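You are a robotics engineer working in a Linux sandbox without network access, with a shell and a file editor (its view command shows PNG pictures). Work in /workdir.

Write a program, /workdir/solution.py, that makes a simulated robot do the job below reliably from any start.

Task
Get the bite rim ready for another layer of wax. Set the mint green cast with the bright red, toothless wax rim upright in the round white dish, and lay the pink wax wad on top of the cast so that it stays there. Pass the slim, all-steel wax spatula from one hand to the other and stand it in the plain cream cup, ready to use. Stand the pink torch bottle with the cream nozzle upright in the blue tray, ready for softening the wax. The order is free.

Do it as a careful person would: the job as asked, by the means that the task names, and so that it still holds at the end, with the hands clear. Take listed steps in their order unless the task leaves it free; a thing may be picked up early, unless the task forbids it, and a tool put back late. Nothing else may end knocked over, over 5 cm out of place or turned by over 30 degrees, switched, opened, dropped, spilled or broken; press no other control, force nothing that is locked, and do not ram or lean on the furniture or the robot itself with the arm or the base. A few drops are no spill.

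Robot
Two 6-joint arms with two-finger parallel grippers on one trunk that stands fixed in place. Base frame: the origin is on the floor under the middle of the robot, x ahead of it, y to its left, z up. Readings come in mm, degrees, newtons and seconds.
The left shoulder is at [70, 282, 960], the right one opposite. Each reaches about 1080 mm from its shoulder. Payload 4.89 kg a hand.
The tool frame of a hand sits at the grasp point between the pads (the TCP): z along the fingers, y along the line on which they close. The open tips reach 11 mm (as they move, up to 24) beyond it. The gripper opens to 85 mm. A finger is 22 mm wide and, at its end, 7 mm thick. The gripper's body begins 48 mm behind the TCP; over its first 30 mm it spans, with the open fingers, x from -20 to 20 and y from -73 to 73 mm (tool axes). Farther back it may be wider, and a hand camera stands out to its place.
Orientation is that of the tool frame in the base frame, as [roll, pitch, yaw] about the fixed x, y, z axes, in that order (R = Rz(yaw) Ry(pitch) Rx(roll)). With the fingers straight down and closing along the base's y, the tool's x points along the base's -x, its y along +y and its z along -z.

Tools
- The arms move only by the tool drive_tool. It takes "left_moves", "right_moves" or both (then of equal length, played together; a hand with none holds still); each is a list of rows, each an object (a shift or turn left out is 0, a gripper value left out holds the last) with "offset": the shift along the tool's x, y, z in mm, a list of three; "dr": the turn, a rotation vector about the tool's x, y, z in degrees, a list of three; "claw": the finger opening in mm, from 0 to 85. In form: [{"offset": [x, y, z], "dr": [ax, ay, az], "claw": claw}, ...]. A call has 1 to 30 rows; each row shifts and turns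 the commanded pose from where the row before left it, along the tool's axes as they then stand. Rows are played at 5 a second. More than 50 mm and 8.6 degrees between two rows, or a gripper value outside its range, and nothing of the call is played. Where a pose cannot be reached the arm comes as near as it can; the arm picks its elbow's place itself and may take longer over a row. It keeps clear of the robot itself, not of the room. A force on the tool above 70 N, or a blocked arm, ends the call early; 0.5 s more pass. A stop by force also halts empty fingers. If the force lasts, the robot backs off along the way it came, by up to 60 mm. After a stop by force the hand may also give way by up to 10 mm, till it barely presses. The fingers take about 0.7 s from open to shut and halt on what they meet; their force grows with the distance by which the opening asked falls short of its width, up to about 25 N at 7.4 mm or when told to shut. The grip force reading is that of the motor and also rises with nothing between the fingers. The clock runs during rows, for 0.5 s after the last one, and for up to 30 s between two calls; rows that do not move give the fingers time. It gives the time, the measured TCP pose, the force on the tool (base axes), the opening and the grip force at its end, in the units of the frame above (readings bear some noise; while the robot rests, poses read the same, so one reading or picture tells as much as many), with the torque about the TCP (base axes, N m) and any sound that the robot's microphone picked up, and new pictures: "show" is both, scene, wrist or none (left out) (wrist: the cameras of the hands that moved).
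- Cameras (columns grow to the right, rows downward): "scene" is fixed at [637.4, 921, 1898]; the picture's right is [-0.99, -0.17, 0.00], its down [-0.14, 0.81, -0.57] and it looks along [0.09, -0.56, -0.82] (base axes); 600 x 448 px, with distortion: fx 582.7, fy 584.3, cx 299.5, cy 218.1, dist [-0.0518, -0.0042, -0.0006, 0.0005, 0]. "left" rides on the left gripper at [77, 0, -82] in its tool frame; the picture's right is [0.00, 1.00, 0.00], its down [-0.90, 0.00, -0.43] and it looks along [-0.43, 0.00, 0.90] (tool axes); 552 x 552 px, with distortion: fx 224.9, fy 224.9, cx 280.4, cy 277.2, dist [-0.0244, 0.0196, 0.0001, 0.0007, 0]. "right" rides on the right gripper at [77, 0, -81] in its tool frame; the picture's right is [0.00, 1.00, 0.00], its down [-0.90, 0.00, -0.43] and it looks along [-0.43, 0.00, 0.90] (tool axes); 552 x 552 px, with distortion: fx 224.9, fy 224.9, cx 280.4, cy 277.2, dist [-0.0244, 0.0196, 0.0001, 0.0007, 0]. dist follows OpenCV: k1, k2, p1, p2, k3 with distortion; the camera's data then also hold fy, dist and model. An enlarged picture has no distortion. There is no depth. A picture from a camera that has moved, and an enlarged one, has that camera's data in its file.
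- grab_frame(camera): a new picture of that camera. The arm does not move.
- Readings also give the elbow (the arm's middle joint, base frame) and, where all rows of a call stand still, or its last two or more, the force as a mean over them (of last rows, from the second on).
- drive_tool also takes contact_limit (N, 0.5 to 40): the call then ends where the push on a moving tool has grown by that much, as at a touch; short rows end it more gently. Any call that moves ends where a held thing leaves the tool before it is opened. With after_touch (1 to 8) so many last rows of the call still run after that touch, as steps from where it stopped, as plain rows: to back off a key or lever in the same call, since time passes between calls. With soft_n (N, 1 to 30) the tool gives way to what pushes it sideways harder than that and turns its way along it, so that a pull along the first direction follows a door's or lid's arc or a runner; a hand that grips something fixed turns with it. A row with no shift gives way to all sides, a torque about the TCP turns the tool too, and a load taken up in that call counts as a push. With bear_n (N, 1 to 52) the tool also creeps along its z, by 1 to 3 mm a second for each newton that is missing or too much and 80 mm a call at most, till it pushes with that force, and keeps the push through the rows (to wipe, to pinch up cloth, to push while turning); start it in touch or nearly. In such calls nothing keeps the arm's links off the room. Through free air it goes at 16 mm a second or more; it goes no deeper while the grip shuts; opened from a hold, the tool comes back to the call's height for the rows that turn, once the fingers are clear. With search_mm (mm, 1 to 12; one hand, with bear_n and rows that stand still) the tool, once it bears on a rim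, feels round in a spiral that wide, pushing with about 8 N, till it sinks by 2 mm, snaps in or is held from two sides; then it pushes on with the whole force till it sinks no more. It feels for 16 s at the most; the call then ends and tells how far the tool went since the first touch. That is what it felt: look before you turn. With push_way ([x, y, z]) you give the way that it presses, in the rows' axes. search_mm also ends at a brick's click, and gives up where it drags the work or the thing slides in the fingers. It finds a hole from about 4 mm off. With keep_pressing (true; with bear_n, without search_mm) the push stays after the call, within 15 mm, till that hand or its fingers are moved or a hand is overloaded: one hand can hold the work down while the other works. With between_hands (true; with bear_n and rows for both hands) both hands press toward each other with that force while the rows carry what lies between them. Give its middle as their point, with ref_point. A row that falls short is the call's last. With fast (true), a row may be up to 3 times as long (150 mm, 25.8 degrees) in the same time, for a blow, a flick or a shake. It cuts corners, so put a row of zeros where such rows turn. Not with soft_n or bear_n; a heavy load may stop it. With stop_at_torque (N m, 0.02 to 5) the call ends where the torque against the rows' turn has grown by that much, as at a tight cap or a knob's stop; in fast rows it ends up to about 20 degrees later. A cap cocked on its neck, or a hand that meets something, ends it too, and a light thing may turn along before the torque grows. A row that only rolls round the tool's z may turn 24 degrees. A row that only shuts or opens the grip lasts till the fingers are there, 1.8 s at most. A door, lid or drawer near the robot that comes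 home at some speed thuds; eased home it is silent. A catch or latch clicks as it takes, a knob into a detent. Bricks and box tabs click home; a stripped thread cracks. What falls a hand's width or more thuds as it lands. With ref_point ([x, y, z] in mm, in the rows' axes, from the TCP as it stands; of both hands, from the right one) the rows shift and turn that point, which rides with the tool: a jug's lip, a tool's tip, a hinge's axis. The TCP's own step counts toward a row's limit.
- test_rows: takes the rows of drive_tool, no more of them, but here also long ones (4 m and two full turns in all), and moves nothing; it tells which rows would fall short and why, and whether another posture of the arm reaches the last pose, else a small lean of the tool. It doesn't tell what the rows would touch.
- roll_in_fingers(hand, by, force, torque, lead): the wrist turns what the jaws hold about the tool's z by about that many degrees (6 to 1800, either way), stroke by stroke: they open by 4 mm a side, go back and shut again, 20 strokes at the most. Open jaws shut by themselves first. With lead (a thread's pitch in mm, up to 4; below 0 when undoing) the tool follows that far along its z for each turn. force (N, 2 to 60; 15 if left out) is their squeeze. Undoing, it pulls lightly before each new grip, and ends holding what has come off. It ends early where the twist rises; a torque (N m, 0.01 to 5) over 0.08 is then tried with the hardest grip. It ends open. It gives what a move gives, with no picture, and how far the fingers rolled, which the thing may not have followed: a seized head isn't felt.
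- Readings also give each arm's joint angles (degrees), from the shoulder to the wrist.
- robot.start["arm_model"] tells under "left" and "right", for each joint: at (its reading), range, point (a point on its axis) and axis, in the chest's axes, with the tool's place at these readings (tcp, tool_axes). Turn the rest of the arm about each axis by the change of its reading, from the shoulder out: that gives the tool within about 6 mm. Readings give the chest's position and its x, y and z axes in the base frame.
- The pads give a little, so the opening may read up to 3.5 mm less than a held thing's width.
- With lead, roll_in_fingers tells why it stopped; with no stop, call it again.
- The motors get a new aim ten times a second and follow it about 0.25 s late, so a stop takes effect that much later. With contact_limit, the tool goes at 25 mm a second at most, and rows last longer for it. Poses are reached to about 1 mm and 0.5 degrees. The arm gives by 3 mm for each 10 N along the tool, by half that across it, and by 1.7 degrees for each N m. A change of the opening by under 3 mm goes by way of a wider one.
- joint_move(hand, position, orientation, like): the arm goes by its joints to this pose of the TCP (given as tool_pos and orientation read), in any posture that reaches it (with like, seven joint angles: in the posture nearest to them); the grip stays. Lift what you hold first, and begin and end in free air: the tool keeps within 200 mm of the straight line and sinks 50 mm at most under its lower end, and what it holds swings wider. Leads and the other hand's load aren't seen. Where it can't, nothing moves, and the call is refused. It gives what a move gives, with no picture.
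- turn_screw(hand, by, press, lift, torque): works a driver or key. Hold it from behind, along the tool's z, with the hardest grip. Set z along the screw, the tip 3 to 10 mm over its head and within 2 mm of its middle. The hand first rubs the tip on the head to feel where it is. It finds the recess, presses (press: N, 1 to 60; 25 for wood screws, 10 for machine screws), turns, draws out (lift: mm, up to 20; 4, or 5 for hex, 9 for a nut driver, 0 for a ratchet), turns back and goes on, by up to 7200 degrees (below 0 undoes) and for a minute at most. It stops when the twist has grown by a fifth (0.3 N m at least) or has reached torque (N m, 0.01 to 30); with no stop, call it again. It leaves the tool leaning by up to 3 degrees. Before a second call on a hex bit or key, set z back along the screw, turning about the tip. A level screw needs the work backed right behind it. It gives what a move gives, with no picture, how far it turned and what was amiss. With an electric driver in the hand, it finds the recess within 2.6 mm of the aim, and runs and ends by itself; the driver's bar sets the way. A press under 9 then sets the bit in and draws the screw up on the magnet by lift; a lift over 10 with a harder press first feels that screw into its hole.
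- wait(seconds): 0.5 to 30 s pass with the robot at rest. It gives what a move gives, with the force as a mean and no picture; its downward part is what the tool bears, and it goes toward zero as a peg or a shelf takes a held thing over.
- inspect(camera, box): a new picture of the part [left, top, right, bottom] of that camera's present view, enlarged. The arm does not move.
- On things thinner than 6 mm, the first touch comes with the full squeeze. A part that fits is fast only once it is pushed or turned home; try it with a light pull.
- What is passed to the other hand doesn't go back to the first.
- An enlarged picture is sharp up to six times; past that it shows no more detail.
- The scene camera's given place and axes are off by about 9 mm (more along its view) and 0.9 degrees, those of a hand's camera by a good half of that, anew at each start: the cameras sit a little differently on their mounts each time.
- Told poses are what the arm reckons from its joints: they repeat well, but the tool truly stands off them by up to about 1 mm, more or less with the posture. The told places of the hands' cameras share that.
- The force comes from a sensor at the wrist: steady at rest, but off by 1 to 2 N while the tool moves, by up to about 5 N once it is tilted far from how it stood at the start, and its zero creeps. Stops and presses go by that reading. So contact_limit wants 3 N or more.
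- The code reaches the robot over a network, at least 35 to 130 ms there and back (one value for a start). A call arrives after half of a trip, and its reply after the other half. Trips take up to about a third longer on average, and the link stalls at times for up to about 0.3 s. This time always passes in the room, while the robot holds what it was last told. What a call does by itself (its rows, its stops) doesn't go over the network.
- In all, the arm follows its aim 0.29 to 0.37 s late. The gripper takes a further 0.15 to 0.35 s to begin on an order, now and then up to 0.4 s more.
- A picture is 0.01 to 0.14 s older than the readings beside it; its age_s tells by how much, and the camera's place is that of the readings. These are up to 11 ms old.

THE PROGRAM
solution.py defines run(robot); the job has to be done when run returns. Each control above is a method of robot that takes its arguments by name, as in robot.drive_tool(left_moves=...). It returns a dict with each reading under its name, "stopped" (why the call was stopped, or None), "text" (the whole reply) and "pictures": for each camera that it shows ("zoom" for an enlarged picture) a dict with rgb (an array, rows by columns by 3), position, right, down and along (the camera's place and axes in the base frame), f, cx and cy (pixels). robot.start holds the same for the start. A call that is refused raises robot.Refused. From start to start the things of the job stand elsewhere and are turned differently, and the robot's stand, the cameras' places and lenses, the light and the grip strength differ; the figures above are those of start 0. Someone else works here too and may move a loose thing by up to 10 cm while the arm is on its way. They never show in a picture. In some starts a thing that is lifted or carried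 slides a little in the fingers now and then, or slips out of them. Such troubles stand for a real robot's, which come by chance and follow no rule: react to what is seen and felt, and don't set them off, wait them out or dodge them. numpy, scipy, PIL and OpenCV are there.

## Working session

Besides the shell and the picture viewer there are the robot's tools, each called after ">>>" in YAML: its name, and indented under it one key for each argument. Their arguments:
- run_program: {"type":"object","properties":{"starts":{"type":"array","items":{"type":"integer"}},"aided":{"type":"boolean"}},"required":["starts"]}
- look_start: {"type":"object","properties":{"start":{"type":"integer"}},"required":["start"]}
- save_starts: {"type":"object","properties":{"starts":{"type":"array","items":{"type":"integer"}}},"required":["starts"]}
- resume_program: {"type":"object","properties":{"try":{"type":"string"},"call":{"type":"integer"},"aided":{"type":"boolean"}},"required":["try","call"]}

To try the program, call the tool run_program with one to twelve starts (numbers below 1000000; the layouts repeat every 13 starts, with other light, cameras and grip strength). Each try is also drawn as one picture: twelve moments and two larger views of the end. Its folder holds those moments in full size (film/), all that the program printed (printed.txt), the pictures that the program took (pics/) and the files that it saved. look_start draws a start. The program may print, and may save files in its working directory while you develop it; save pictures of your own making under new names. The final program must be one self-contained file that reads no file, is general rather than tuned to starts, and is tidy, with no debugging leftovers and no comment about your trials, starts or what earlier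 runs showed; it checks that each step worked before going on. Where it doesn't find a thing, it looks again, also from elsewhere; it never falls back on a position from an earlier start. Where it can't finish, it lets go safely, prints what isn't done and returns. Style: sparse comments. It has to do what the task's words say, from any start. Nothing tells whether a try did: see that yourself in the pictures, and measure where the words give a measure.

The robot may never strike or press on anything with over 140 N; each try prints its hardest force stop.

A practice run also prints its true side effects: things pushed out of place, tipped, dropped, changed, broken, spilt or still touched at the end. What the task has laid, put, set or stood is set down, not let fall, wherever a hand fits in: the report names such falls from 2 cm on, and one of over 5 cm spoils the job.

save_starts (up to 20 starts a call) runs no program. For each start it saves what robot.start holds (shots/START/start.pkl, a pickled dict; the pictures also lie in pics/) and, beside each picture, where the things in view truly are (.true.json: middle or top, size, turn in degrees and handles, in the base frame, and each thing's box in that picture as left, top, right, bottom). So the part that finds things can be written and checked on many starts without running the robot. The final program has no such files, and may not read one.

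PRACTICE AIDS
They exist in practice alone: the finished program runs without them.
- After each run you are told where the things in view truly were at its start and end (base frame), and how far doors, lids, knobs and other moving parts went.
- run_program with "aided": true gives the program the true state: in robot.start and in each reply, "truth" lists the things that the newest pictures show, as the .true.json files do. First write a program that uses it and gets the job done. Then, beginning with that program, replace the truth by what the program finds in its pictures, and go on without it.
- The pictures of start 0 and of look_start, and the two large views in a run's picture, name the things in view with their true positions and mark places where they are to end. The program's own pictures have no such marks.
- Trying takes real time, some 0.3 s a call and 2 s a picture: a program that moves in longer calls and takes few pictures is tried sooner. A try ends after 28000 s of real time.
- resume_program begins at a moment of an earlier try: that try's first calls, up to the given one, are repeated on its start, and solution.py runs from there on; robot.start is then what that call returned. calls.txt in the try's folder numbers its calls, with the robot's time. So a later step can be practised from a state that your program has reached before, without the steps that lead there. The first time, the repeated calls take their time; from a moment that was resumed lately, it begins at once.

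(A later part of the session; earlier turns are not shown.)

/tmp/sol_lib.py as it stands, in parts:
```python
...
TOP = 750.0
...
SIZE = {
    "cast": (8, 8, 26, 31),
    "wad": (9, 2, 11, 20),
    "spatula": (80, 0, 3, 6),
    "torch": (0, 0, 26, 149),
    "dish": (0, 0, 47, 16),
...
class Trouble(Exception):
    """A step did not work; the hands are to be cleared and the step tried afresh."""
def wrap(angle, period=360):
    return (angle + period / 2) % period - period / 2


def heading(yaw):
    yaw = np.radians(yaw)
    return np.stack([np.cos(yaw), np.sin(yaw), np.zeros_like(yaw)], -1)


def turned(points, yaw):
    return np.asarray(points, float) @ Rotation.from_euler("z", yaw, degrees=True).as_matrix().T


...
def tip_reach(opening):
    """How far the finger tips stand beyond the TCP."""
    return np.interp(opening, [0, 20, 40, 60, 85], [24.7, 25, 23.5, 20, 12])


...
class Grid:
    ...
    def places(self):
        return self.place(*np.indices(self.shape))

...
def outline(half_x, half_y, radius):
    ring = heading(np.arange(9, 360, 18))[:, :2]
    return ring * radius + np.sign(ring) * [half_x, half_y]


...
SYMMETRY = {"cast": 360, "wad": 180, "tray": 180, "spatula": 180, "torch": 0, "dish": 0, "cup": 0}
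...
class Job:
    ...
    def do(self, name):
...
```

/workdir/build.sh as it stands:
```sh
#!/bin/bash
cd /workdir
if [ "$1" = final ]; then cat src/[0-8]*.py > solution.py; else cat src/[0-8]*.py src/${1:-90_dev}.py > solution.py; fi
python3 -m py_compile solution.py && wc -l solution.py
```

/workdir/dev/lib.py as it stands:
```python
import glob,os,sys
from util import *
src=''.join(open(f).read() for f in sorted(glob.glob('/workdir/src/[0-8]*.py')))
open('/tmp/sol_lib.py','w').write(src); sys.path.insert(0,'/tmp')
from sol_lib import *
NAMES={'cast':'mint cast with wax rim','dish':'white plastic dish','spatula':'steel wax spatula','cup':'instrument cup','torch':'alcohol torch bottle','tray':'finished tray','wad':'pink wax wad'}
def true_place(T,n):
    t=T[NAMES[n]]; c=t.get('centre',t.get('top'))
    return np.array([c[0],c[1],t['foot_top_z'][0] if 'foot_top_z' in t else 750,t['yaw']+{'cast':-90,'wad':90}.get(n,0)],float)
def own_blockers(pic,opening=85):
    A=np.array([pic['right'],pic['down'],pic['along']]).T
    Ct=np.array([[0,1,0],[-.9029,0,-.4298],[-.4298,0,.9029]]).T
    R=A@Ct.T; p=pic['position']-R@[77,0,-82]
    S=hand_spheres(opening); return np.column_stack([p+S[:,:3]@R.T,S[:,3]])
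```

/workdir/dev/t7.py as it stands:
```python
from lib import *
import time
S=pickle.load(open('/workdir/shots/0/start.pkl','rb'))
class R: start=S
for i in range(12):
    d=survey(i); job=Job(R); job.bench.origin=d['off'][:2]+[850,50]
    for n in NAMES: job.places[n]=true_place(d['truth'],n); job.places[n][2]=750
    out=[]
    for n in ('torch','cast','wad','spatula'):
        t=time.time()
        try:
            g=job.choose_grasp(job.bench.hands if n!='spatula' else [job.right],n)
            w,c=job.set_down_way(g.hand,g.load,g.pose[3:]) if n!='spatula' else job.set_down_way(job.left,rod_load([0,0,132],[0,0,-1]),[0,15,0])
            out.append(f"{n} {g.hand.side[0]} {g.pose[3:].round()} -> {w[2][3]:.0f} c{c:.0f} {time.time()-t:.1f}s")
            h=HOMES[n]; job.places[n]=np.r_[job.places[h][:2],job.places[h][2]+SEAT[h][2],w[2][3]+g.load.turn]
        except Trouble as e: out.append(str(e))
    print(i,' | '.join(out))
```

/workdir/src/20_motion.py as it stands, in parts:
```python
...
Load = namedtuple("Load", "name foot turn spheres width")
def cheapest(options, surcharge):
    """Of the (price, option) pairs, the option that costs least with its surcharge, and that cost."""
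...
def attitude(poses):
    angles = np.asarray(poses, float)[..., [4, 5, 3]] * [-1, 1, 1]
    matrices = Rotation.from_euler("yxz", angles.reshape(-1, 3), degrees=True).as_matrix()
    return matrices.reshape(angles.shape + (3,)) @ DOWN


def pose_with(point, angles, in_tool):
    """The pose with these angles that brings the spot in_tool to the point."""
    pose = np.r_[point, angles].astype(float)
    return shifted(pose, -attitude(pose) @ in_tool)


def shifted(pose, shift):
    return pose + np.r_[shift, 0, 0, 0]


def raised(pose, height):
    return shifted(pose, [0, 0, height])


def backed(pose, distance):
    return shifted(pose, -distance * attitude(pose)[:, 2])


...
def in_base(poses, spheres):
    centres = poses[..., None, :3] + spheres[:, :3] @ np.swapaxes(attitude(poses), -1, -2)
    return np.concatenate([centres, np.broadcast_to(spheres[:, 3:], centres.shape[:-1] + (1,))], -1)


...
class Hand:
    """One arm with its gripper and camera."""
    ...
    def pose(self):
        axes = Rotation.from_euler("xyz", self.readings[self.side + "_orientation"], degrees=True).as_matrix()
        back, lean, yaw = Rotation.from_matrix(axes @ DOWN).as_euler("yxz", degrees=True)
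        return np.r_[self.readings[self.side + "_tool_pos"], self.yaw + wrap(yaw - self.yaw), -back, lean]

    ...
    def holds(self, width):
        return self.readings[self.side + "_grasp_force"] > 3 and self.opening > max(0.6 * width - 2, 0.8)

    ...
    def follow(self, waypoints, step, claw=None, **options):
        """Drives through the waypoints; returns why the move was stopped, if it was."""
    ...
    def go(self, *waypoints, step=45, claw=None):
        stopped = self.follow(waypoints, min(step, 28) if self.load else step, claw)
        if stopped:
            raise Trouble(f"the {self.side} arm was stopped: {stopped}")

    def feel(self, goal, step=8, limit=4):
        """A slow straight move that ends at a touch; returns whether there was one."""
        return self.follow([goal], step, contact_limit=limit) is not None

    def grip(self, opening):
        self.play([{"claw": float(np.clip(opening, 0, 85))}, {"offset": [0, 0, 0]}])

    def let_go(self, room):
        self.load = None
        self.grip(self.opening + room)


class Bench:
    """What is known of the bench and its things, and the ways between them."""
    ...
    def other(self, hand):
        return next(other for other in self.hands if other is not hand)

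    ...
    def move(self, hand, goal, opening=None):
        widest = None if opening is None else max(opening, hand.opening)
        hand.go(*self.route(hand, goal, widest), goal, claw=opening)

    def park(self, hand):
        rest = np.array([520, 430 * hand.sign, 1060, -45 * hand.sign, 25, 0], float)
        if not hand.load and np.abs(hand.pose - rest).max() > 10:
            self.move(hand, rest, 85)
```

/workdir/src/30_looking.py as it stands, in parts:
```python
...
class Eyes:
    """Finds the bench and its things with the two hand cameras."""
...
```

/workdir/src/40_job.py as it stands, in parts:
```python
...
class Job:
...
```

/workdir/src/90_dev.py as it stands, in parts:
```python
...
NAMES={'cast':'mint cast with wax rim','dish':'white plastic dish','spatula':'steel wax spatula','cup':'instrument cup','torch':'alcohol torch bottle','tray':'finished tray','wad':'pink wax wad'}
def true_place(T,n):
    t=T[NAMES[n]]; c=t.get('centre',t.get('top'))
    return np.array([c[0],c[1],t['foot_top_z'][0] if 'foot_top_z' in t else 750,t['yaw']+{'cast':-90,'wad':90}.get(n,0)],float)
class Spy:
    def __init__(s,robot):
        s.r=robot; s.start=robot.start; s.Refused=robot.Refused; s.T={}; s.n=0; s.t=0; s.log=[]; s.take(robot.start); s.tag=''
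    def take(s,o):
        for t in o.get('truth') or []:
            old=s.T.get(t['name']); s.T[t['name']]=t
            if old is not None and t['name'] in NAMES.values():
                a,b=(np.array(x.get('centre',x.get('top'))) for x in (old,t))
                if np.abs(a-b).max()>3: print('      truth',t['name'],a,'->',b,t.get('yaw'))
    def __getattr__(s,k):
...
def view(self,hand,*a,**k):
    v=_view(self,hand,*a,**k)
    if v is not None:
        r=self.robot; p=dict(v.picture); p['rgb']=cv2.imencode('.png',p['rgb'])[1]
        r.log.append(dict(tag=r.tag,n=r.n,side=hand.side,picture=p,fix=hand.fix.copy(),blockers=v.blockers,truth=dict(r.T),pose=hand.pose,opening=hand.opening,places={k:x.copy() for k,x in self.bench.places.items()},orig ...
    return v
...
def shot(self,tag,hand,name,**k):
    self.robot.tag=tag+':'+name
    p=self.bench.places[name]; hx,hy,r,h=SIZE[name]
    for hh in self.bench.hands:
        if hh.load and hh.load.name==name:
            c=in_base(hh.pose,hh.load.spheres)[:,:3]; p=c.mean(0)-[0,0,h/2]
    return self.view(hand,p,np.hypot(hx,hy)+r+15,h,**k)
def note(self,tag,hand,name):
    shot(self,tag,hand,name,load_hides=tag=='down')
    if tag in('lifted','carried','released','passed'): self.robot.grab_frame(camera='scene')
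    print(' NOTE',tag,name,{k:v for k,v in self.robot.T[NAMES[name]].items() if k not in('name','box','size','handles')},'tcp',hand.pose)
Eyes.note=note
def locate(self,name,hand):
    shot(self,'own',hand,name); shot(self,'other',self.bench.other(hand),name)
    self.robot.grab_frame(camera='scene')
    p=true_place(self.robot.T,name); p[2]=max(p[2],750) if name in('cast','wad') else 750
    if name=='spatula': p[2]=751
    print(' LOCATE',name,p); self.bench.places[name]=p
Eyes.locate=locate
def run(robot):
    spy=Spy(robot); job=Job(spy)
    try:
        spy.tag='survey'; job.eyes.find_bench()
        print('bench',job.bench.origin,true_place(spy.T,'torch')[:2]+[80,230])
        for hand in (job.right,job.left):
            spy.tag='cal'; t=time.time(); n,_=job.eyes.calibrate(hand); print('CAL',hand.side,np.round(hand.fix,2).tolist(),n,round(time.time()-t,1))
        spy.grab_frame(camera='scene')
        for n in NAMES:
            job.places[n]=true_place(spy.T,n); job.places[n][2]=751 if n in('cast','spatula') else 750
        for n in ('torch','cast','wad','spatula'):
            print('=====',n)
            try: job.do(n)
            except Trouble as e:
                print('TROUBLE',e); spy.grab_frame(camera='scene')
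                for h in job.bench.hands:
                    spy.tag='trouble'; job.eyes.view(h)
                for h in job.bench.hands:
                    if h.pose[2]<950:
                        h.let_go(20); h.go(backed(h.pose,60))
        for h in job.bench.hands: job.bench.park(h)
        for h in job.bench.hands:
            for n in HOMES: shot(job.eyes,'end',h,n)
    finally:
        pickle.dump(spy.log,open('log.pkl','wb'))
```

View /workdir/runs/006_start0/film.png

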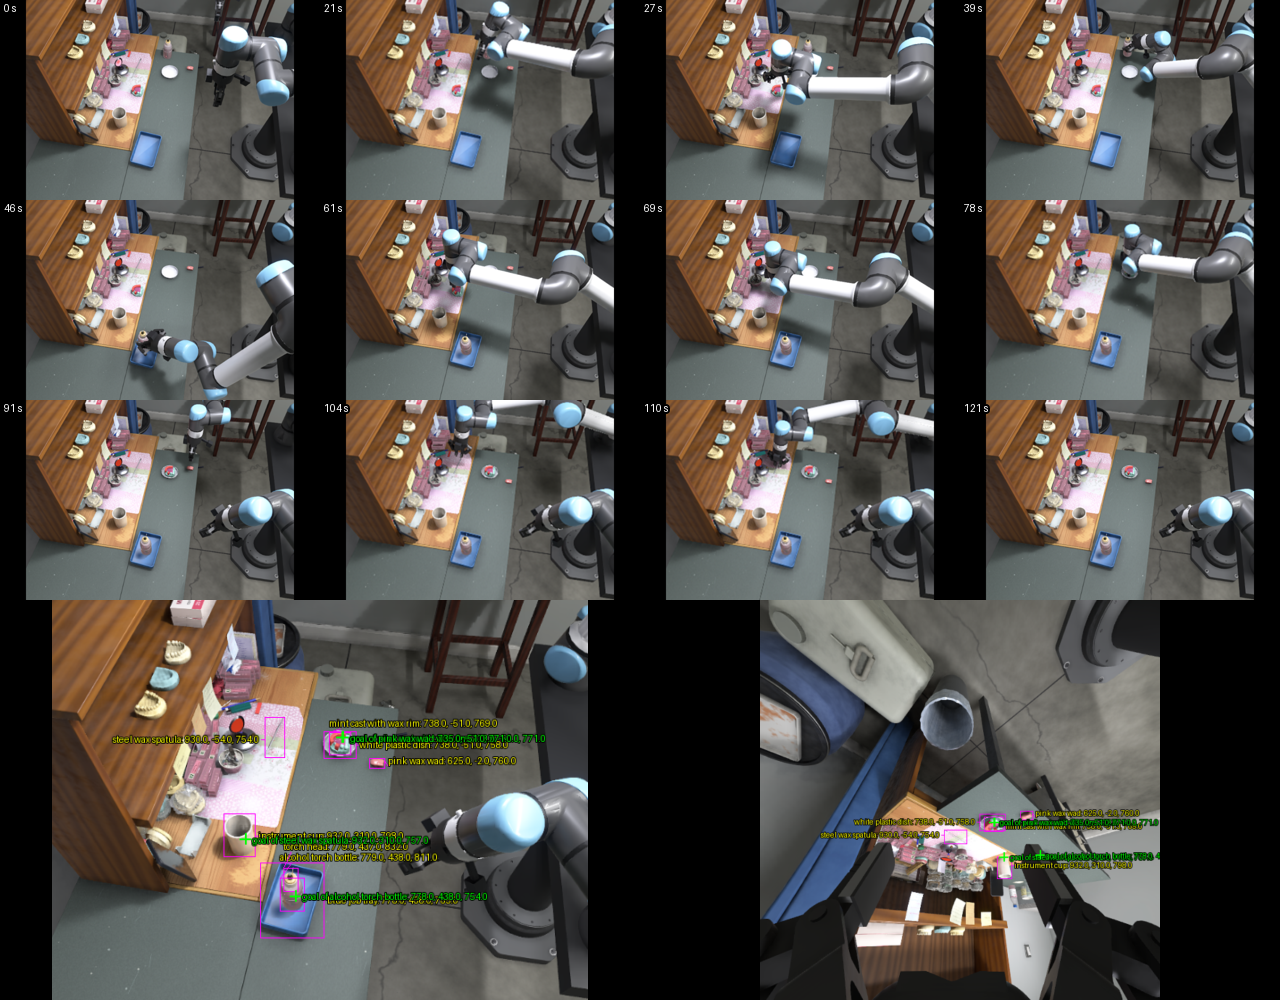

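```bash
cd /workdir; python3 - <<'E'
s=open('src/90_dev.py').read()
a=s.index('def run(robot):')
open('src/91_rod.py','w').write(s[:a]+'''
def run(robot):
    spy=Spy(robot); job=Job(spy); h=job.right
    job.bench.origin=true_place(spy.T,'torch')[:2]+[80,230]
    spy.grab_frame(camera='scene')
    for n in NAMES:
        job.places[n]=true_place(spy.T,n); job.places[n][2]=751 if n in('cast','spatula') else 750
    job.bench.park(job.left)
    first=True
    for lean,tilt,mode in ((0,0,'A'),(0,0,'B'),(-5,0,'B'),(-9,0,'B'),(0,10,'B'),(0,18,'B'),(-5,10,'B'),(-9,10,'B'),(-12,0,'B')):
        p=true_place(spy.T,'spatula'); yaw=p[3]%180; p[2]=751
        in_tool=np.array([-11*(tilt>0),0,tip_reach(5)-2.5]); in_tool[0]*=-1
        g=pose_with(p[:3]+[0,0,3]-17*heading(yaw),[yaw,tilt,lean],in_tool)
        print('==== test',lean,tilt,mode,g)
        if first: job.bench.move(h,backed(g,60),20); first=False
        h.go(raised(g,25),claw=20); h.go(raised(g,8))
        h.feel(raised(g,-4),step=1.5,limit=3)
        if mode=='B':
            h.grip(10); h.feel(raised(h.pose,-4),step=1,limit=3)
        z0=h.pose[2]
        h.grip(0); z1=h.pose[2]; o1=h.opening
        low=h.pose
        h.go(raised(low,45),step=10)
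        t=spy.T[NAMES['spatula']]; print('RESULT',lean,tilt,mode,'z',round(z0-g[2],1),round(z1-z0,1),'open',o1,h.opening,t['centre'],t['tilt'],t['yaw'])
        if h.holds(4):
            up=h.pose; q=raised(up,20); q[4]+=30; h.go(q); t=spy.T[NAMES['spatula']]; print('RESULT   tilted',h.opening,t['centre'],t['tilt'],t['yaw'],t['foot_top_z'])
            h.go(up)
            h.go(raised(low,6)); h.feel(raised(low,-3),step=1.5,limit=3)
        h.grip(20); h.go(raised(h.pose,25))
''')
E
./build.sh 91_rod
```

```text
1029 solution.py
```

>>> run_program:
  starts: [6]
  aided: true

```text
start 6: the program crashed; ended at 73 s after 47 calls; force stops 0; side effects: none; picture: runs/007_start6/film.png
truly, at the start (base frame, mm): mint cast with wax rim middle [787.0, 204.0, 766.0], turned -88.0 degrees; white plastic dish middle [527.0, 8.0, 758.0], turned -128.0 degrees; steel wax spatula middle [738.0, -69.0, 754.0], turned 84.0 degrees; instrument cup middle [749.0, 384.0, 798.0], turned 141.0 degrees; alcohol torch bottle middle [620.0, -180.0, 807.0], turned -90.0 degrees; finished tray top [561.0, 304.0, 754.0], turned -47.0 degrees; pink wax wad middle [527.0, -150.0, 760.0], turned 114.0 degrees; torch head middle [620.0, -181.0, 828.0], turned -90.0 degrees; blue job tray middle [561.0, 304.0, 765.0], turned -47.0 degrees; white note middle [891.0, -137.0, 1012.0], turned -90.0 degrees; yellow note middle [892.0, 268.0, 1027.0], turned -90.0 degrees; beige note middle [893.0, 153.0, 1012.0], turned -90.0 degrees; cream note middle [885.0, 72.0, 1012.0], turned -90.0 degrees
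truly, at the end (base frame, mm): mint cast with wax rim middle [787.0, 204.0, 766.0], turned -88.0 degrees; white plastic dish middle [527.0, 8.0, 758.0], turned -128.0 degrees; steel wax spatula middle [743.0, -69.0, 754.0], turned 84.0 degrees; instrument cup middle [749.0, 384.0, 798.0], turned 141.0 degrees; alcohol torch bottle middle [620.0, -180.0, 807.0], turned -90.0 degrees; finished tray top [561.0, 304.0, 754.0], turned -47.0 degrees; pink wax wad middle [527.0, -150.0, 760.0], turned 114.0 degrees; red wax strip middle [853.0, -158.0, 753.0], turned -90.0 degrees; wick holder middle [865.0, -19.0, 777.0], turned -90.0 degrees; steel spirit lamp middle [865.0, -19.0, 767.0], turned -90.0 degrees; oilcloth mat middle [835.0, 31.0, 750.0], turned -90.0 degrees; torch head middle [620.0, -181.0, 828.0], turned -90.0 degrees; teal lighter middle [912.0, -146.0, 756.0], turned 31.0 degrees; grinding bur middle [861.0, 69.0, 789.0], turned -70.0 degrees; grinding bur middle [865.0, 67.0, 786.0], turned 149.0 degrees; wax melting spoon middle [871.0, 24.0, 788.0], turned -90.0 degrees
9.0] 33 87.0 [784.0, 873.0]
  #36 t57.8 right n5 [736.  -85.1 820.6] [-175.3    0.2  -96.4] F [0.4 0.2 0.3] open 6.4 26.0 
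      truth steel wax spatula [741. -60. 829.] -> [740. -69. 798.] 84.0
  #37 t58.9 right n2 [736.1 -85.7 783.4] [-174.8    0.   -96.4] F [-0.2  0.4  0.3] open 6.4 25.5 
      truth steel wax spatula [740. -69. 798.] -> [740. -69. 761.] 84.0
  #38 t60.9 right n8 [737.6 -85.1 777. ] [-174.9    0.   -96.4] F [0.  0.4 0.9] open 6.4 25.2 stopped in row 7 (right hand): the force on the tool changed by as much as was asked; the commanded pose now l
      truth steel wax spatula [740. -69. 761.] -> [742. -69. 754.] 84.0
  #39 t62.4 right n2 [737.6 -85.1 777. ] [-174.9    0.   -96.4] F [-0.1  0.4  0.3] open 19.9 0.1 
  #40 t63.5 right n2 [737.4 -85.  801.7] [-174.9    0.   -96.4] F [-0.2  0.2  0. ] open 19.9 0.1 
==== test -9 0 B [735.8 -85.5 776.   84.    0.   -9. ]
  #41 t64.5 right n2 [735.7 -85.9 800.7] [-171.4    0.   -95.9] F [0.2 0.4 0.6] open 19.9 0.1 
  #42 t65.6 right n2 [735.8 -85.7 784.8] [-170.9   -0.1  -95.9] F [0.1 0.5 0.6] open 19.9 0.1 
  #43 t67.9 right n10 [735.9 -85.  776.7] [-170.9   -0.1  -95.9] F [0.  0.4 1.2] open 19.9 0.1 stopped in row 8 (right hand): the force on the tool changed by as much as was asked; the commanded pose now l
  #44 t69.2 right n2 [735.9 -85.1 776.7] [-170.9   -0.1  -95.9] F [0.2 0.4 0.5] open 10.1 0.0 
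  #45 t70.6 right n5 [736.  -85.1 776.3] [-170.9   -0.1  -95.9] F [-0.1  0.5  1.3] open 10.1 0.0 stopped in row 4 (right hand): the force on the tool changed by as much as was asked; the commanded pose now l
  #46 t72.0 right n2 [736.4 -85.  780.6] [-170.7    0.   -95.9] F [-1.1  0.   7.9] open 0.0 16.7 
  #47 t73.2 right n6 [736.3 -85.5 786.9] [-171.    -0.2  -95.9] F [0.5 0.4 0.5] open 0.0 21.5 stopped in row 3 (right hand): the held thing left the tool; the commanded pose is now the measured one
Traceback (most recent call last):
  File "solution.py", line 1023, in run
    h.go(raised(low,45),step=10)
    ~~~~^^^^^^^^^^^^^^^^^^^^^^^^
  File "solution.py", line 607, in go
    raise Trouble(f"the {self.side} arm was stopped: {stopped}")
<run_path>.Trouble: the right arm was stopped: stopped in row 3 (right hand): the held thing left the tool; the commanded pose is now the measured one
```

```bash
cd /workdir; grep "RESULT\|Trouble\|TEXT" runs/007_start6/printed.txt | cut -c1-200
```

```text
RESULT 0 0 A z -1.3 0.2 open 7.3 7.3 [738.0, -69.0, 799.0] 0 84.0
RESULT   tilted 7.3 [739.0, -61.0, 830.0] 30 84.0 [786.0, 873.0]
RESULT 0 0 B z -1.2 0.1 open 7.3 7.3 [739.0, -70.0, 799.0] 0 84.0
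RESULT   tilted 7.3 [740.0, -61.0, 830.0] 30 84.0 [786.0, 874.0]
RESULT -5 0 B z -0.5 1.1 open 6.4 6.4 [740.0, -69.0, 798.0] 16 84.0
RESULT   tilted 6.4 [741.0, -60.0, 829.0] 33 87.0 [784.0, 873.0]
    raise Trouble(f"the {self.side} arm was stopped: {stopped}")
<run_path>.Trouble: the right arm was stopped: stopped in row 3 (right hand): the held thing left the tool; the commanded pose is now the measured one
```

```bash
cd /workdir; python3 - <<'E'
s=open('src/91_rod.py').read()
s=s.replace("((0,0,'A'),(0,0,'B'),(-5,0,'B'),(-9,0,'B'),(0,10,'B'),(0,18,'B'),(-5,10,'B'),(-9,10,'B'),(-12,0,'B'))","((0,10,'A'),(0,18,'A'),(0,28,'A'),(-3,0,'A'),(-3,10,'A'),(-3,18,'A'),(-5,0,'P'),(-8,0,'P'),(-5,12,'P'),(-8,12,'P'))")
s=s.replace("        z0=h.pose[2]\n","        if mode=='P':\n            h.grip(11); h.feel(raised(h.pose,-4),step=1,limit=3); h.go(raised(h.pose,-1.5))\n        z0=h.pose[2]\n")
s=s.replace("h.go(raised(low,45),step=10)","h.follow([raised(low,45)],10)")
s=s.replace("in_tool=np.array([-11*(tilt>0),0,tip_reach(5)-2.5]); in_tool[0]*=-1","in_tool=np.array([9*(tilt>0),0,tip_reach(5)-2.5])")
open('src/91_rod.py','w').write(s)
E
./build.sh 91_rod
```

```text
1031 solution.py
```

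>>> run_program:
  starts: [6]
  aided: true

```text
start 6: the program ran to its end; ended at 193 s after 125 calls; force stops 0; side effects: none; picture: runs/008_start6/film.png
truly, at the start (base frame, mm): mint cast with wax rim middle [787.0, 204.0, 766.0], turned -88.0 degrees; white plastic dish middle [527.0, 8.0, 758.0], turned -128.0 degrees; steel wax spatula middle [738.0, -69.0, 754.0], turned 84.0 degrees; instrument cup middle [749.0, 384.0, 798.0], turned 141.0 degrees; alcohol torch bottle middle [620.0, -180.0, 807.0], turned -90.0 degrees; finished tray top [561.0, 304.0, 754.0], turned -47.0 degrees; pink wax wad middle [527.0, -150.0, 760.0], turned 114.0 degrees; torch head middle [620.0, -181.0, 828.0], turned -90.0 degrees; blue job tray middle [561.0, 304.0, 765.0], turned -47.0 degrees; white note middle [891.0, -137.0, 1012.0], turned -90.0 degrees; yellow note middle [892.0, 268.0, 1027.0], turned -90.0 degrees; beige note middle [893.0, 153.0, 1012.0], turned -90.0 degrees; cream note middle [885.0, 72.0, 1012.0], turned -90.0 degrees
truly, at the end (base frame, mm): mint cast with wax rim middle [787.0, 204.0, 766.0], turned -88.0 degrees; white plastic dish middle [527.0, 8.0, 758.0], turned -128.0 degrees; steel wax spatula middle [736.0, -68.0, 754.0], turned 85.0 degrees; instrument cup middle [749.0, 384.0, 798.0], turned 141.0 degrees; alcohol torch bottle middle [620.0, -180.0, 807.0], turned -90.0 degrees; finished tray top [561.0, 304.0, 754.0], turned -47.0 degrees; pink wax wad middle [527.0, -150.0, 760.0], turned 114.0 degrees; wick holder middle [866.0, -19.0, 777.0], turned -90.0 degrees; red wax strip middle [854.0, -158.0, 753.0], turned -89.0 degrees; steel spirit lamp middle [866.0, -19.0, 767.0], turned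 -90.0 degrees; oilcloth mat middle [836.0, 31.0, 750.0], turned -90.0 degrees; torch head middle [620.0, -181.0, 828.0], turned -90.0 degrees; teal lighter middle [913.0, -145.0, 756.0], turned 31.0 degrees; grinding bur middle [861.0, 69.0, 789.0], turned -69.0 degrees; grinding bur middle [866.0, 67.0, 786.0], turned 149.0 degrees; wax melting spoon middle [872.0, 24.0, 788.0], turned -90.0 degrees
760.] -> [738. -69. 754.] 85.0
  #110 t170.6 right n2 [735.  -81.5 777.6] [-174.7   12.2  -93.5] F [0.5 0.  2.2] open 19.6 0.0 
  #111 t171.7 right n2 [734.6 -81.5 802.1] [-175.    12.4  -93.6] F [ 0.  -0.3  1. ] open 19.9 0.1 
==== test -8 12 P [732.6 -81.5 777.4  85.   12.   -8. ]
  #112 t172.8 right n2 [733.  -81.4 802.1] [-171.8   11.6  -93.4] F [ 0.2 -0.3  0.7] open 19.9 0.1 
  #113 t173.9 right n2 [732.8 -81.2 785.7] [-171.6   12.1  -93.4] F [ 0.  -0.1  1.2] open 19.9 0.1 
  #114 t176.2 right n10 [732.8 -81.6 778.3] [-171.7   12.1  -93.4] F [-0.2 -0.3  1.9] open 19.9 0.0 stopped in row 9 (right hand): the force on the tool changed by as much as was asked; the commanded pose now l
  #115 t177.7 right n2 [732.8 -81.6 778.4] [-171.6   12.1  -93.4] F [ 0.1 -0.4  0.9] open 10.9 0.1 
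  #116 t179.0 right n5 [732.8 -81.6 777.9] [-171.7   12.1  -93.4] F [0.  0.  2.1] open 10.9 0.0 stopped in row 4 (right hand): the force on the tool changed by as much as was asked; the commanded pose now l
  #117 t180.1 right n2 [733.1 -81.5 777.6] [-171.6   12.1  -93.4] F [-0.5  0.   4.5] open 10.9 0.1 
  #118 t181.6 right n2 [732.6 -81.4 777.3] [-172.2   11.7  -93.5] F [ 0.3 -0.1  3.5] open 6.4 26.0 
  #119 t183.5 right n6 [732.5 -82.  820.6] [-172.3   11.8  -93.5] F [-0.3  0.1  0.9] open 6.4 25.7 
      truth steel wax spatula [737. -69. 754.] -> [737. -69. 798.] 84.0
RESULT -8 12 P z 0.2 -0.3 open 6.4 6.4 [737.0, -69.0, 798.0] 77 84.0
  #120 t185.2 right n5 [732.2 -82.  841.2] [-169.5   41.3  -88. ] F [-0.1 -1.7  1.5] open 6.4 25.6 
      truth steel wax spatula [737. -69. 798.] -> [737. -59. 828.] 89.0
RESULT   tilted 6.4 [737.0, -59.0, 828.0] 78 89.0 [783.0, 872.0]
  #121 t186.9 right n5 [732.6 -81.9 820.5] [-172.3   12.   -93.5] F [ 0.2 -0.2  1.2] open 6.4 26.0 
      truth steel wax spatula [737. -59. 828.] -> [737. -69. 798.] 84.0
  #122 t188.0 right n2 [732.4 -81.8 783.5] [-172.    11.8  -93.4] F [ 0.  -0.4  1.1] open 6.4 25.5 
      truth steel wax spatula [737. -69. 798.] -> [737. -69. 760.] 84.0
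  #123 t190.0 right n8 [732.7 -81.2 777.3] [-172.    11.8  -93.4] F [0.1 0.2 2. ] open 6.4 25.7 stopped in row 7 (right hand): the force on the tool changed by as much as was asked; the commanded pose now l
      truth steel wax spatula [737. -69. 760.] -> [737. -68. 754.] 84.0
  #124 t191.5 right n2 [732.8 -81.  778.1] [-172.    11.8  -93.4] F [0.9 0.  3. ] open 19.6 0.0 
  #125 t192.6 right n2 [733.  -81.1 801.9] [-172.2   11.7  -93.4] F [-0.1 -0.3  1. ] open 19.9 0.0
```

```bash
cd /workdir; grep "RESULT\|Trouble\|TEXT" runs/008_start6/printed.txt | cut -c1-200
```

```text
RESULT 0 10 A z -1.0 0.3 open 6.4 6.4 [738.0, -69.0, 800.0] 34 84.0
RESULT   tilted 6.4 [739.0, -60.0, 829.0] 44 84.0 [783.0, 875.0]
RESULT 0 18 A z -1.0 0.1 open 7.3 7.3 [740.0, -69.0, 799.0] 56 85.0
RESULT   tilted 7.3 [742.0, -60.0, 830.0] 60 85.0 [785.0, 875.0]
RESULT 0 28 A z -0.7 0.2 open 7.3 7.3 [741.0, -69.0, 798.0] 59 85.0
RESULT   tilted 7.3 [742.0, -60.0, 831.0] 64 85.0 [786.0, 876.0]
RESULT -3 0 A z -0.8 0.1 open 7.3 7.3 [741.0, -69.0, 799.0] 60 85.0
RESULT   tilted 6.4 [742.0, -61.0, 829.0] 88 86.0 [784.0, 874.0]
RESULT -3 10 A z -0.7 1.7 open 6.4 6.4 [740.0, -69.0, 798.0] 74 85.0
RESULT   tilted 6.4 [741.0, -58.0, 827.0] 76 87.0 [782.0, 873.0]
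RESULT -3 18 A z -0.3 0.1 open 7.3 7.3 [739.0, -68.0, 799.0] 60 85.0
RESULT   tilted 7.3 [739.0, -59.0, 830.0] 64 87.0 [784.0, 875.0]
RESULT -5 0 P z -0.6 1.0 open 6.4 6.4 [739.0, -69.0, 797.0] 76 85.0
RESULT   tilted 6.4 [740.0, -60.0, 828.0] 78 88.0 [783.0, 873.0]
RESULT -8 0 P z -0.2 0.7 open 6.4 6.4 [739.0, -68.0, 796.0] 72 85.0
RESULT   tilted 6.4 [738.0, -60.0, 828.0] 74 90.0 [783.0, 873.0]
RESULT -5 12 P z -0.4 0.1 open 6.4 6.4 [738.0, -69.0, 798.0] 85 85.0
RESULT   tilted 6.4 [739.0, -58.0, 828.0] 85 88.0 [783.0, 872.0]
RESULT -8 12 P z 0.2 -0.3 open 6.4 6.4 [737.0, -69.0, 798.0] 77 84.0
RESULT   tilted 6.4 [737.0, -59.0, 828.0] 78 89.0 [783.0, 872.0]
```

```bash
cd /workdir; cat > src/40_job.py <<'E'


# ---------------------------------------------------------------- the job

HOVER, NEAR = 90, 38
ROD, STICK_OUT, SLOPE = 165, 132, 40
HOMES = {"torch": "tray", "cast": "dish", "wad": "cast", "spatula": "cup"}
# Where a thing's foot comes to rest, from the foot of what takes it and in that one's axes.
SEAT = {"tray": (0, 0, 4), "dish": (0, 0, 4), "cast": (-3, -3, 17), "cup": (0, 0, 7)}
# How far the hand goes past a home, so that its camera sees it beside the load.
PEEK = {"tray": 10, "dish": 30, "cast": 50, "cup": 0}
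Grasp = namedtuple("Grasp", "hand pose opening load")


def rod_load(held_at, length, hang):
    """The spatula, held at that length from its foot; it hangs plumb when the hand is tilted by hang."""
    down = attitude([0, 0, 0, 0, hang, 0]).T @ [0, 0, -1]
    foot = held_at + length * down
    centres = foot - np.outer(np.linspace(3, ROD - 3, 14), down)
    return Load("spatula", foot, hang, np.column_stack([centres, np.full(14, 3.0)]), 5)


def solid_load(name, place, pose, width):
    half_x, half_y, radius, height = SIZE[name]
    ball = min(15, height / 2)
    ring = outline(half_x, half_y, radius - ball)[::2]
    centres = [(x, y, z) for z in np.linspace(ball, height - ball, int(np.ceil(height / 32))) for x, y in ring]
    axes, foot = attitude(pose), place[:3] - pose[:3]
    spheres = np.column_stack([(turned(centres, place[3]) + foot) @ axes, np.full(len(centres), ball)])
    return Load(name, foot @ axes, place[3] - pose[3], spheres, width)


def yaws_like(yaw, period):
    return np.arange(yaw % period - 360, 230, period)


def grasps(hand, name, place):
    """The ways to take a thing, each with a price."""
    def grasp(yaw, tilt, height, depth, width, opening):
        point = place[:3] + [0, 0, height + 9 * abs(np.sin(np.radians(tilt)))]
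        pose = pose_with(point, [yaw, tilt, 0], [0, 0, tip_reach(width) - depth])
        return Grasp(hand, pose, opening, solid_load(name, place, pose, width))

    def pinch(yaw, tilt, lean, length):
        corner = np.array([9 * np.sign(tilt), 0, tip_reach(6) - 3])
        pose = pose_with(place[:3] + [0, 0, 3] + (length - ROD / 2) * heading(yaw), [yaw, tilt, lean], corner)
        return Grasp(hand, pose, 36, rod_load(corner, length, 90 + tilt))

    if name == "torch":
        return [(0.2 * abs(yaw + 30 * hand.sign), grasp(yaw, 50, 61, 16, 50, 85)) for yaw in range(-100, 101, 10)]
    if name == "cast":
        return [(0.3 * abs(yaw) + abs(tilt), grasp(yaw, tilt, 18, 9, width, 85))
                for turn, width in ((0, 62), (90, 58)) for yaw in yaws_like(place[3] + turn, 180)
                for tilt in (0, 10, 20, 30)]
    if name == "wad":
        return [(0.2 * abs(yaw) + 3 * abs(tilt), grasp(yaw, tilt, 11, 5, 25, 50))
                for yaw in yaws_like(place[3], 180) for tilt in (0, 10, 20, -10)]
    # The right hand leaves the longer end for the left hand; the left one leaves it for the cup.
    length, tilts = (65, (0, 10, 20)) if hand.side == "right" else (108, (-22, -12, 0, 10))
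    return [(0.1 * abs(yaw + 60 * hand.sign) + 6 * abs(lean) + abs(tilt - tilts[0]), pinch(yaw, tilt, lean, length))
            for yaw in yaws_like(place[3], 180) for lean in (0, 2.5, -2.5, 5, -5, 8, -8) for tilt in tilts]


def carried_along(pose, old, new, symmetry):
    """The pose that stands to the new place as the given one does to the old."""
    turn = wrap(new[3] - old[3], symmetry) if symmetry else 0
    return np.r_[new[:3] + turned(pose[:3] - old[:3], turn), pose[3] + turn, pose[4:]]


class Job:
    def __init__(self, robot):
        readings = dict(robot.start)
        self.left, self.right = Hand(robot, readings, "left"), Hand(robot, readings, "right")
        self.bench = Bench((self.left, self.right))
        self.eyes = Eyes(robot, self.bench)
        self.places = self.bench.places
        self.passed = False

    def set_down_way(self, hand, load, angles):
        """The poses for setting the load down on its home (look, above, down), and their cost."""
        home = HOMES[load.name]
        place = self.places[home]
        seat = place[:3] + turned(SEAT[home], place[3])
        lift = SIZE[home][3] - SEAT[home][2] + 20
        slant = -15 if load.turn else 15
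        ways = []
        for yaw in yaws_like(place[3] - load.turn, 180) if home == "cast" else range(-180, 181, 10):
            if home == "cup":
                down = pose_with(seat + slant / 3 * heading(yaw), [yaw, load.turn + slant, 0], load.foot)
            else:
                down = pose_with(seat, [yaw, angles[1], 0], load.foot)
            above = raised(down, lift)
            ways.append((0.3 * abs(yaw - angles[0]), [shifted(above, PEEK[home] * heading(yaw)), above, down]))
        skip = ("arm", "load", "table", load.name) + {"tray": (), "cast": ("cast", "dish")}.get(home, (home,))
        return cheapest(ways, lambda way: self.bench.risk(hand, [*way, backed(way[2], HOVER)], load.width + 10, skip))

    def choose_grasp(self, name):
        def surcharge(grasp):
            risk = self.bench.risk(grasp.hand, [backed(grasp.pose, HOVER), grasp.pose, raised(grasp.pose, 25)],
                                   grasp.opening, ("arm", "table", name))
            if risk == np.inf or name == "spatula" and not self.passed:
                return risk
            return risk + self.set_down_way(grasp.hand, grasp.load, grasp.pose[3:])[1]

        hands = self.bench.hands if name != "spatula" else [self.left if self.passed else self.right]
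        middle = (self.places[name][1] + self.places[HOMES[name]][1]) / 2
        grasp, _ = cheapest([(price - 0.2 * hand.sign * middle, grasp) for hand in hands
                             for price, grasp in grasps(hand, name, self.places[name])], surcharge)
        if grasp is None:
            raise Trouble(f"no hand can take the {name} where it is")
        return grasp

    def look_again(self, name, hand, poses):
        """Finds the thing anew and corrects the poses by it."""
        old = self.places[name]
        self.eyes.locate(name, hand)
        corrected = [carried_along(pose, old, self.places[name], SYMMETRY[name]) for pose in poses]
        if np.abs(corrected[0] - poses[0]).max() > 15:
            raise Trouble(f"the {name} is not where it was last seen")
        return corrected

    def pick(self, name):
        hand, pose, opening, load = self.choose_grasp(name)
        self.bench.park(self.bench.other(hand))
        self.bench.move(hand, backed(pose, HOVER), opening)
        pose, = self.look_again(name, hand, [pose])
        hand.go(backed(pose, HOVER - 15), backed(pose, NEAR), step=15)
        pose, = self.look_again(name, hand, [pose])
        hand.go(backed(pose, NEAR - 4))
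        if hand.feel(backed(pose, 6 if name == "spatula" else 0)):
            raise Trouble(f"the fingers met something on their way to the {name}")
        self.eyes.note("at grasp", hand, name)
        if name == "spatula":
            hand.grip(13)
            if not hand.feel(raised(pose, -5), step=1.2, limit=3):
                raise Trouble("there is no worktop under the spatula")
            hand.go(raised(hand.pose, -0.2 * abs(pose[5])))
        hand.grip(0)
        if not hand.holds(load.width):
            raise Trouble(f"the fingers missed the {name}")
        hand.load = load
        hand.go(raised(hand.pose, 20), step=8)
        self.eyes.note("lifted", hand, name)

    def put(self, hand):
        name, home = hand.load.name, HOMES[hand.load.name]
        way, _ = self.set_down_way(hand, hand.load, hand.pose[3:])
        if way is None:
            raise Trouble(f"the {hand.side} hand cannot bring the {name} to the {home}")
        self.bench.move(hand, way[0])
        self.eyes.note("carried", hand, name)
        above, down = self.look_again(home, hand, way[1:])
        hand.go(above)
        touched = hand.feel(raised(down, 10)) or hand.feel(raised(down, -8), step=2, limit=3)
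        print(name, "touch", touched, (hand.pose - down).round(1))
        self.eyes.note("down", hand, home)
        if name == "wad":
            hand.go(raised(hand.pose, 1))
        foot = hand.pose[:3] + attitude(hand.pose) @ hand.load.foot
        self.places[name] = np.r_[foot[:2], self.places[home][2] + SEAT[home][2], hand.pose[3] + hand.load.turn]
        hand.let_go({"torch": 30, "spatula": 25}.get(name, 10))
        hand.go(backed(hand.pose, 35), step=10)
        hand.go(backed(hand.pose, HOVER - 35), claw=85)
        self.eyes.note("released", hand, name)

    def pass_spatula(self):
        giver, taker = self.right, self.left
        options = []
        for x, y, z in itertools.product(range(-200, 1, 40), range(-200, 201, 40), (22, 40, 60, 90)):
            foot = np.r_[self.bench.origin + [x, y], TOP + z]
            poses = (pose_with(foot, [90, giver.load.turn - 90 + SLOPE, 0], giver.load.foot),
                     pose_with(foot, [0, 0, SLOPE - 90], [0, 0, STICK_OUT]))
            options.append((0.15 * np.linalg.norm((poses[0] - giver.pose)[:2]) + 0.5 * abs(x + 100) + 2 * z, poses))
        poses, _ = cheapest(options, lambda poses: (
            self.bench.risk(giver, [poses[0], backed(poses[0], 60)], None, ("arm",))
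            + self.bench.risk(taker, [backed(poses[1], HOVER), poses[1]], 40, ("arm",))))
        if poses is None:
            raise Trouble("there is no room to pass the spatula")
        self.bench.move(giver, poses[0])
        self.bench.move(taker, backed(poses[1], HOVER), 40)
        self.eyes.note("offered", taker, "spatula")
        self.eyes.note("offered", giver, "spatula")
        if taker.feel(poses[1]):
            raise Trouble("the left hand met something on its way to the spatula")
        self.eyes.note("around", taker, "spatula")
        taker.grip(0)
        if not taker.holds(giver.load.width):
            raise Trouble("the left hand missed the spatula")
        giver.let_go(25)
        self.passed = True
        taker.load = rod_load(np.zeros(3), STICK_OUT, 0)
        giver.go(backed(giver.pose, 60), step=15)
        self.eyes.note("passed", taker, "spatula")
        self.bench.park(giver)

    def holder(self):
        return next((hand for hand in self.bench.hands if hand.load), None)

    def clear_hands(self, name):
        """After trouble: empty hands draw back, and what is not in a hand is looked for."""
        for hand in self.bench.hands:
            if hand.load and not hand.holds(hand.load.width):
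                middle = in_base(hand.pose, hand.load.spheres).mean(0)
                self.places[name] = np.r_[middle[:2], TOP, hand.pose[3] + hand.load.turn * (name != "spatula")]
                hand.load = None
            if not hand.load and hand.pose[2] < 940:
                hand.grip(max(hand.opening + 10, 36))
                hand.go(backed(hand.pose, 55), step=20)
        if not self.holder():
            self.eyes.locate(name, self.left)

    def finish(self, name):
        for _ in range(6):
            try:
                if not self.holder():
                    self.pick(name)
                if name == "spatula" and not self.passed:
                    self.pass_spatula()
                self.put(self.holder())
                return
            except Trouble as trouble:
                print(f"{name}: {trouble}")
                self.eyes.trouble()
                self.clear_hands(name)
E
python3 - <<'E'
s=open('/workdir/src/90_dev.py').read()
a=s.index("            try: job.do(n)"); b=s.index("        for h in job.bench.hands: job.bench.park(h)")
s=s[:a]+"            job.finish(n)\n"+s[b:]
s=s.replace("def run(robot):","""def trouble(self):
    print('TROUBLE'); self.robot.grab_frame(camera='scene'); self.robot.tag='trouble'
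    for h in self.bench.hands: self.view(h)
Eyes.trouble=trouble
def run(robot):""")
s=s.replace("if tag in('lifted','carried','released','passed'): self.robot.grab_frame(camera='scene')","pass")
s=s.replace("    self.robot.grab_frame(camera='scene')\n    p=true_place","    if NAMES[name] not in self.robot.fresh: self.robot.grab_frame(camera='scene')\n    p=true_place")
s=s.replace("    shot(self,'own',hand,name); shot(","    self.robot.fresh=set(); shot(self,'own',hand,name); shot(")
s=s.replace("s.log=[]; s.take","s.log=[]; s.fresh=set(); s.take").replace("s.T[t['name']]=t\n","s.T[t['name']]=t; s.fresh.add(t['name'])\n")
s=s.replace("if old is not None and t['name'] in NAMES.values():","if old is not None and t['name'] in NAMES.values():").replace("'->',b,t.get('yaw'))","'->',b,t.get('yaw'),t.get('tilt'))")
open('/workdir/src/90_dev.py','w').write(s)
E
./build.sh; cd dev; sed -i "s/job.choose_grasp(job.bench.hands if n!='spatula' else \[job.right\],n)/job.choose_grasp(n)/; s/rod_load(\[0,0,132\],\[0,0,-1\])/rod_load(np.zeros(3),132,0)/" t7.py; python3 t7.py | cut -d'|' -f4
```

```text
1049 solution.py
 spatula r [82. 20.  0.] -> 0 c0 0.0s
 spatula r [95.  0.  0.] -> 0 c0 0.0s
 spatula r [105.   0.   0.] -> 0 c0 0.0s
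 spatula r [101.   0.   0.] -> 0 c0 0.0s
 spatula r [63.  0.  0.] -> 0 c0 0.0s
 spatula r [92. 10.  0.] -> 0 c0 0.0s
 spatula r [84.  0.  0.] -> 0 c0 0.0s
 spatula r [94.  0.  0.] -> 0 c0 0.0s
 spatula r [106.   0.  -5.] -> 0 c0 0.0s
 spatula r [87.  0.  0.] -> 0 c0 0.0s
 spatula r [65. 10.  0.] -> 0 c0 0.0s
 spatula r [94.  0.  0.] -> 0 c0 0.0s
```

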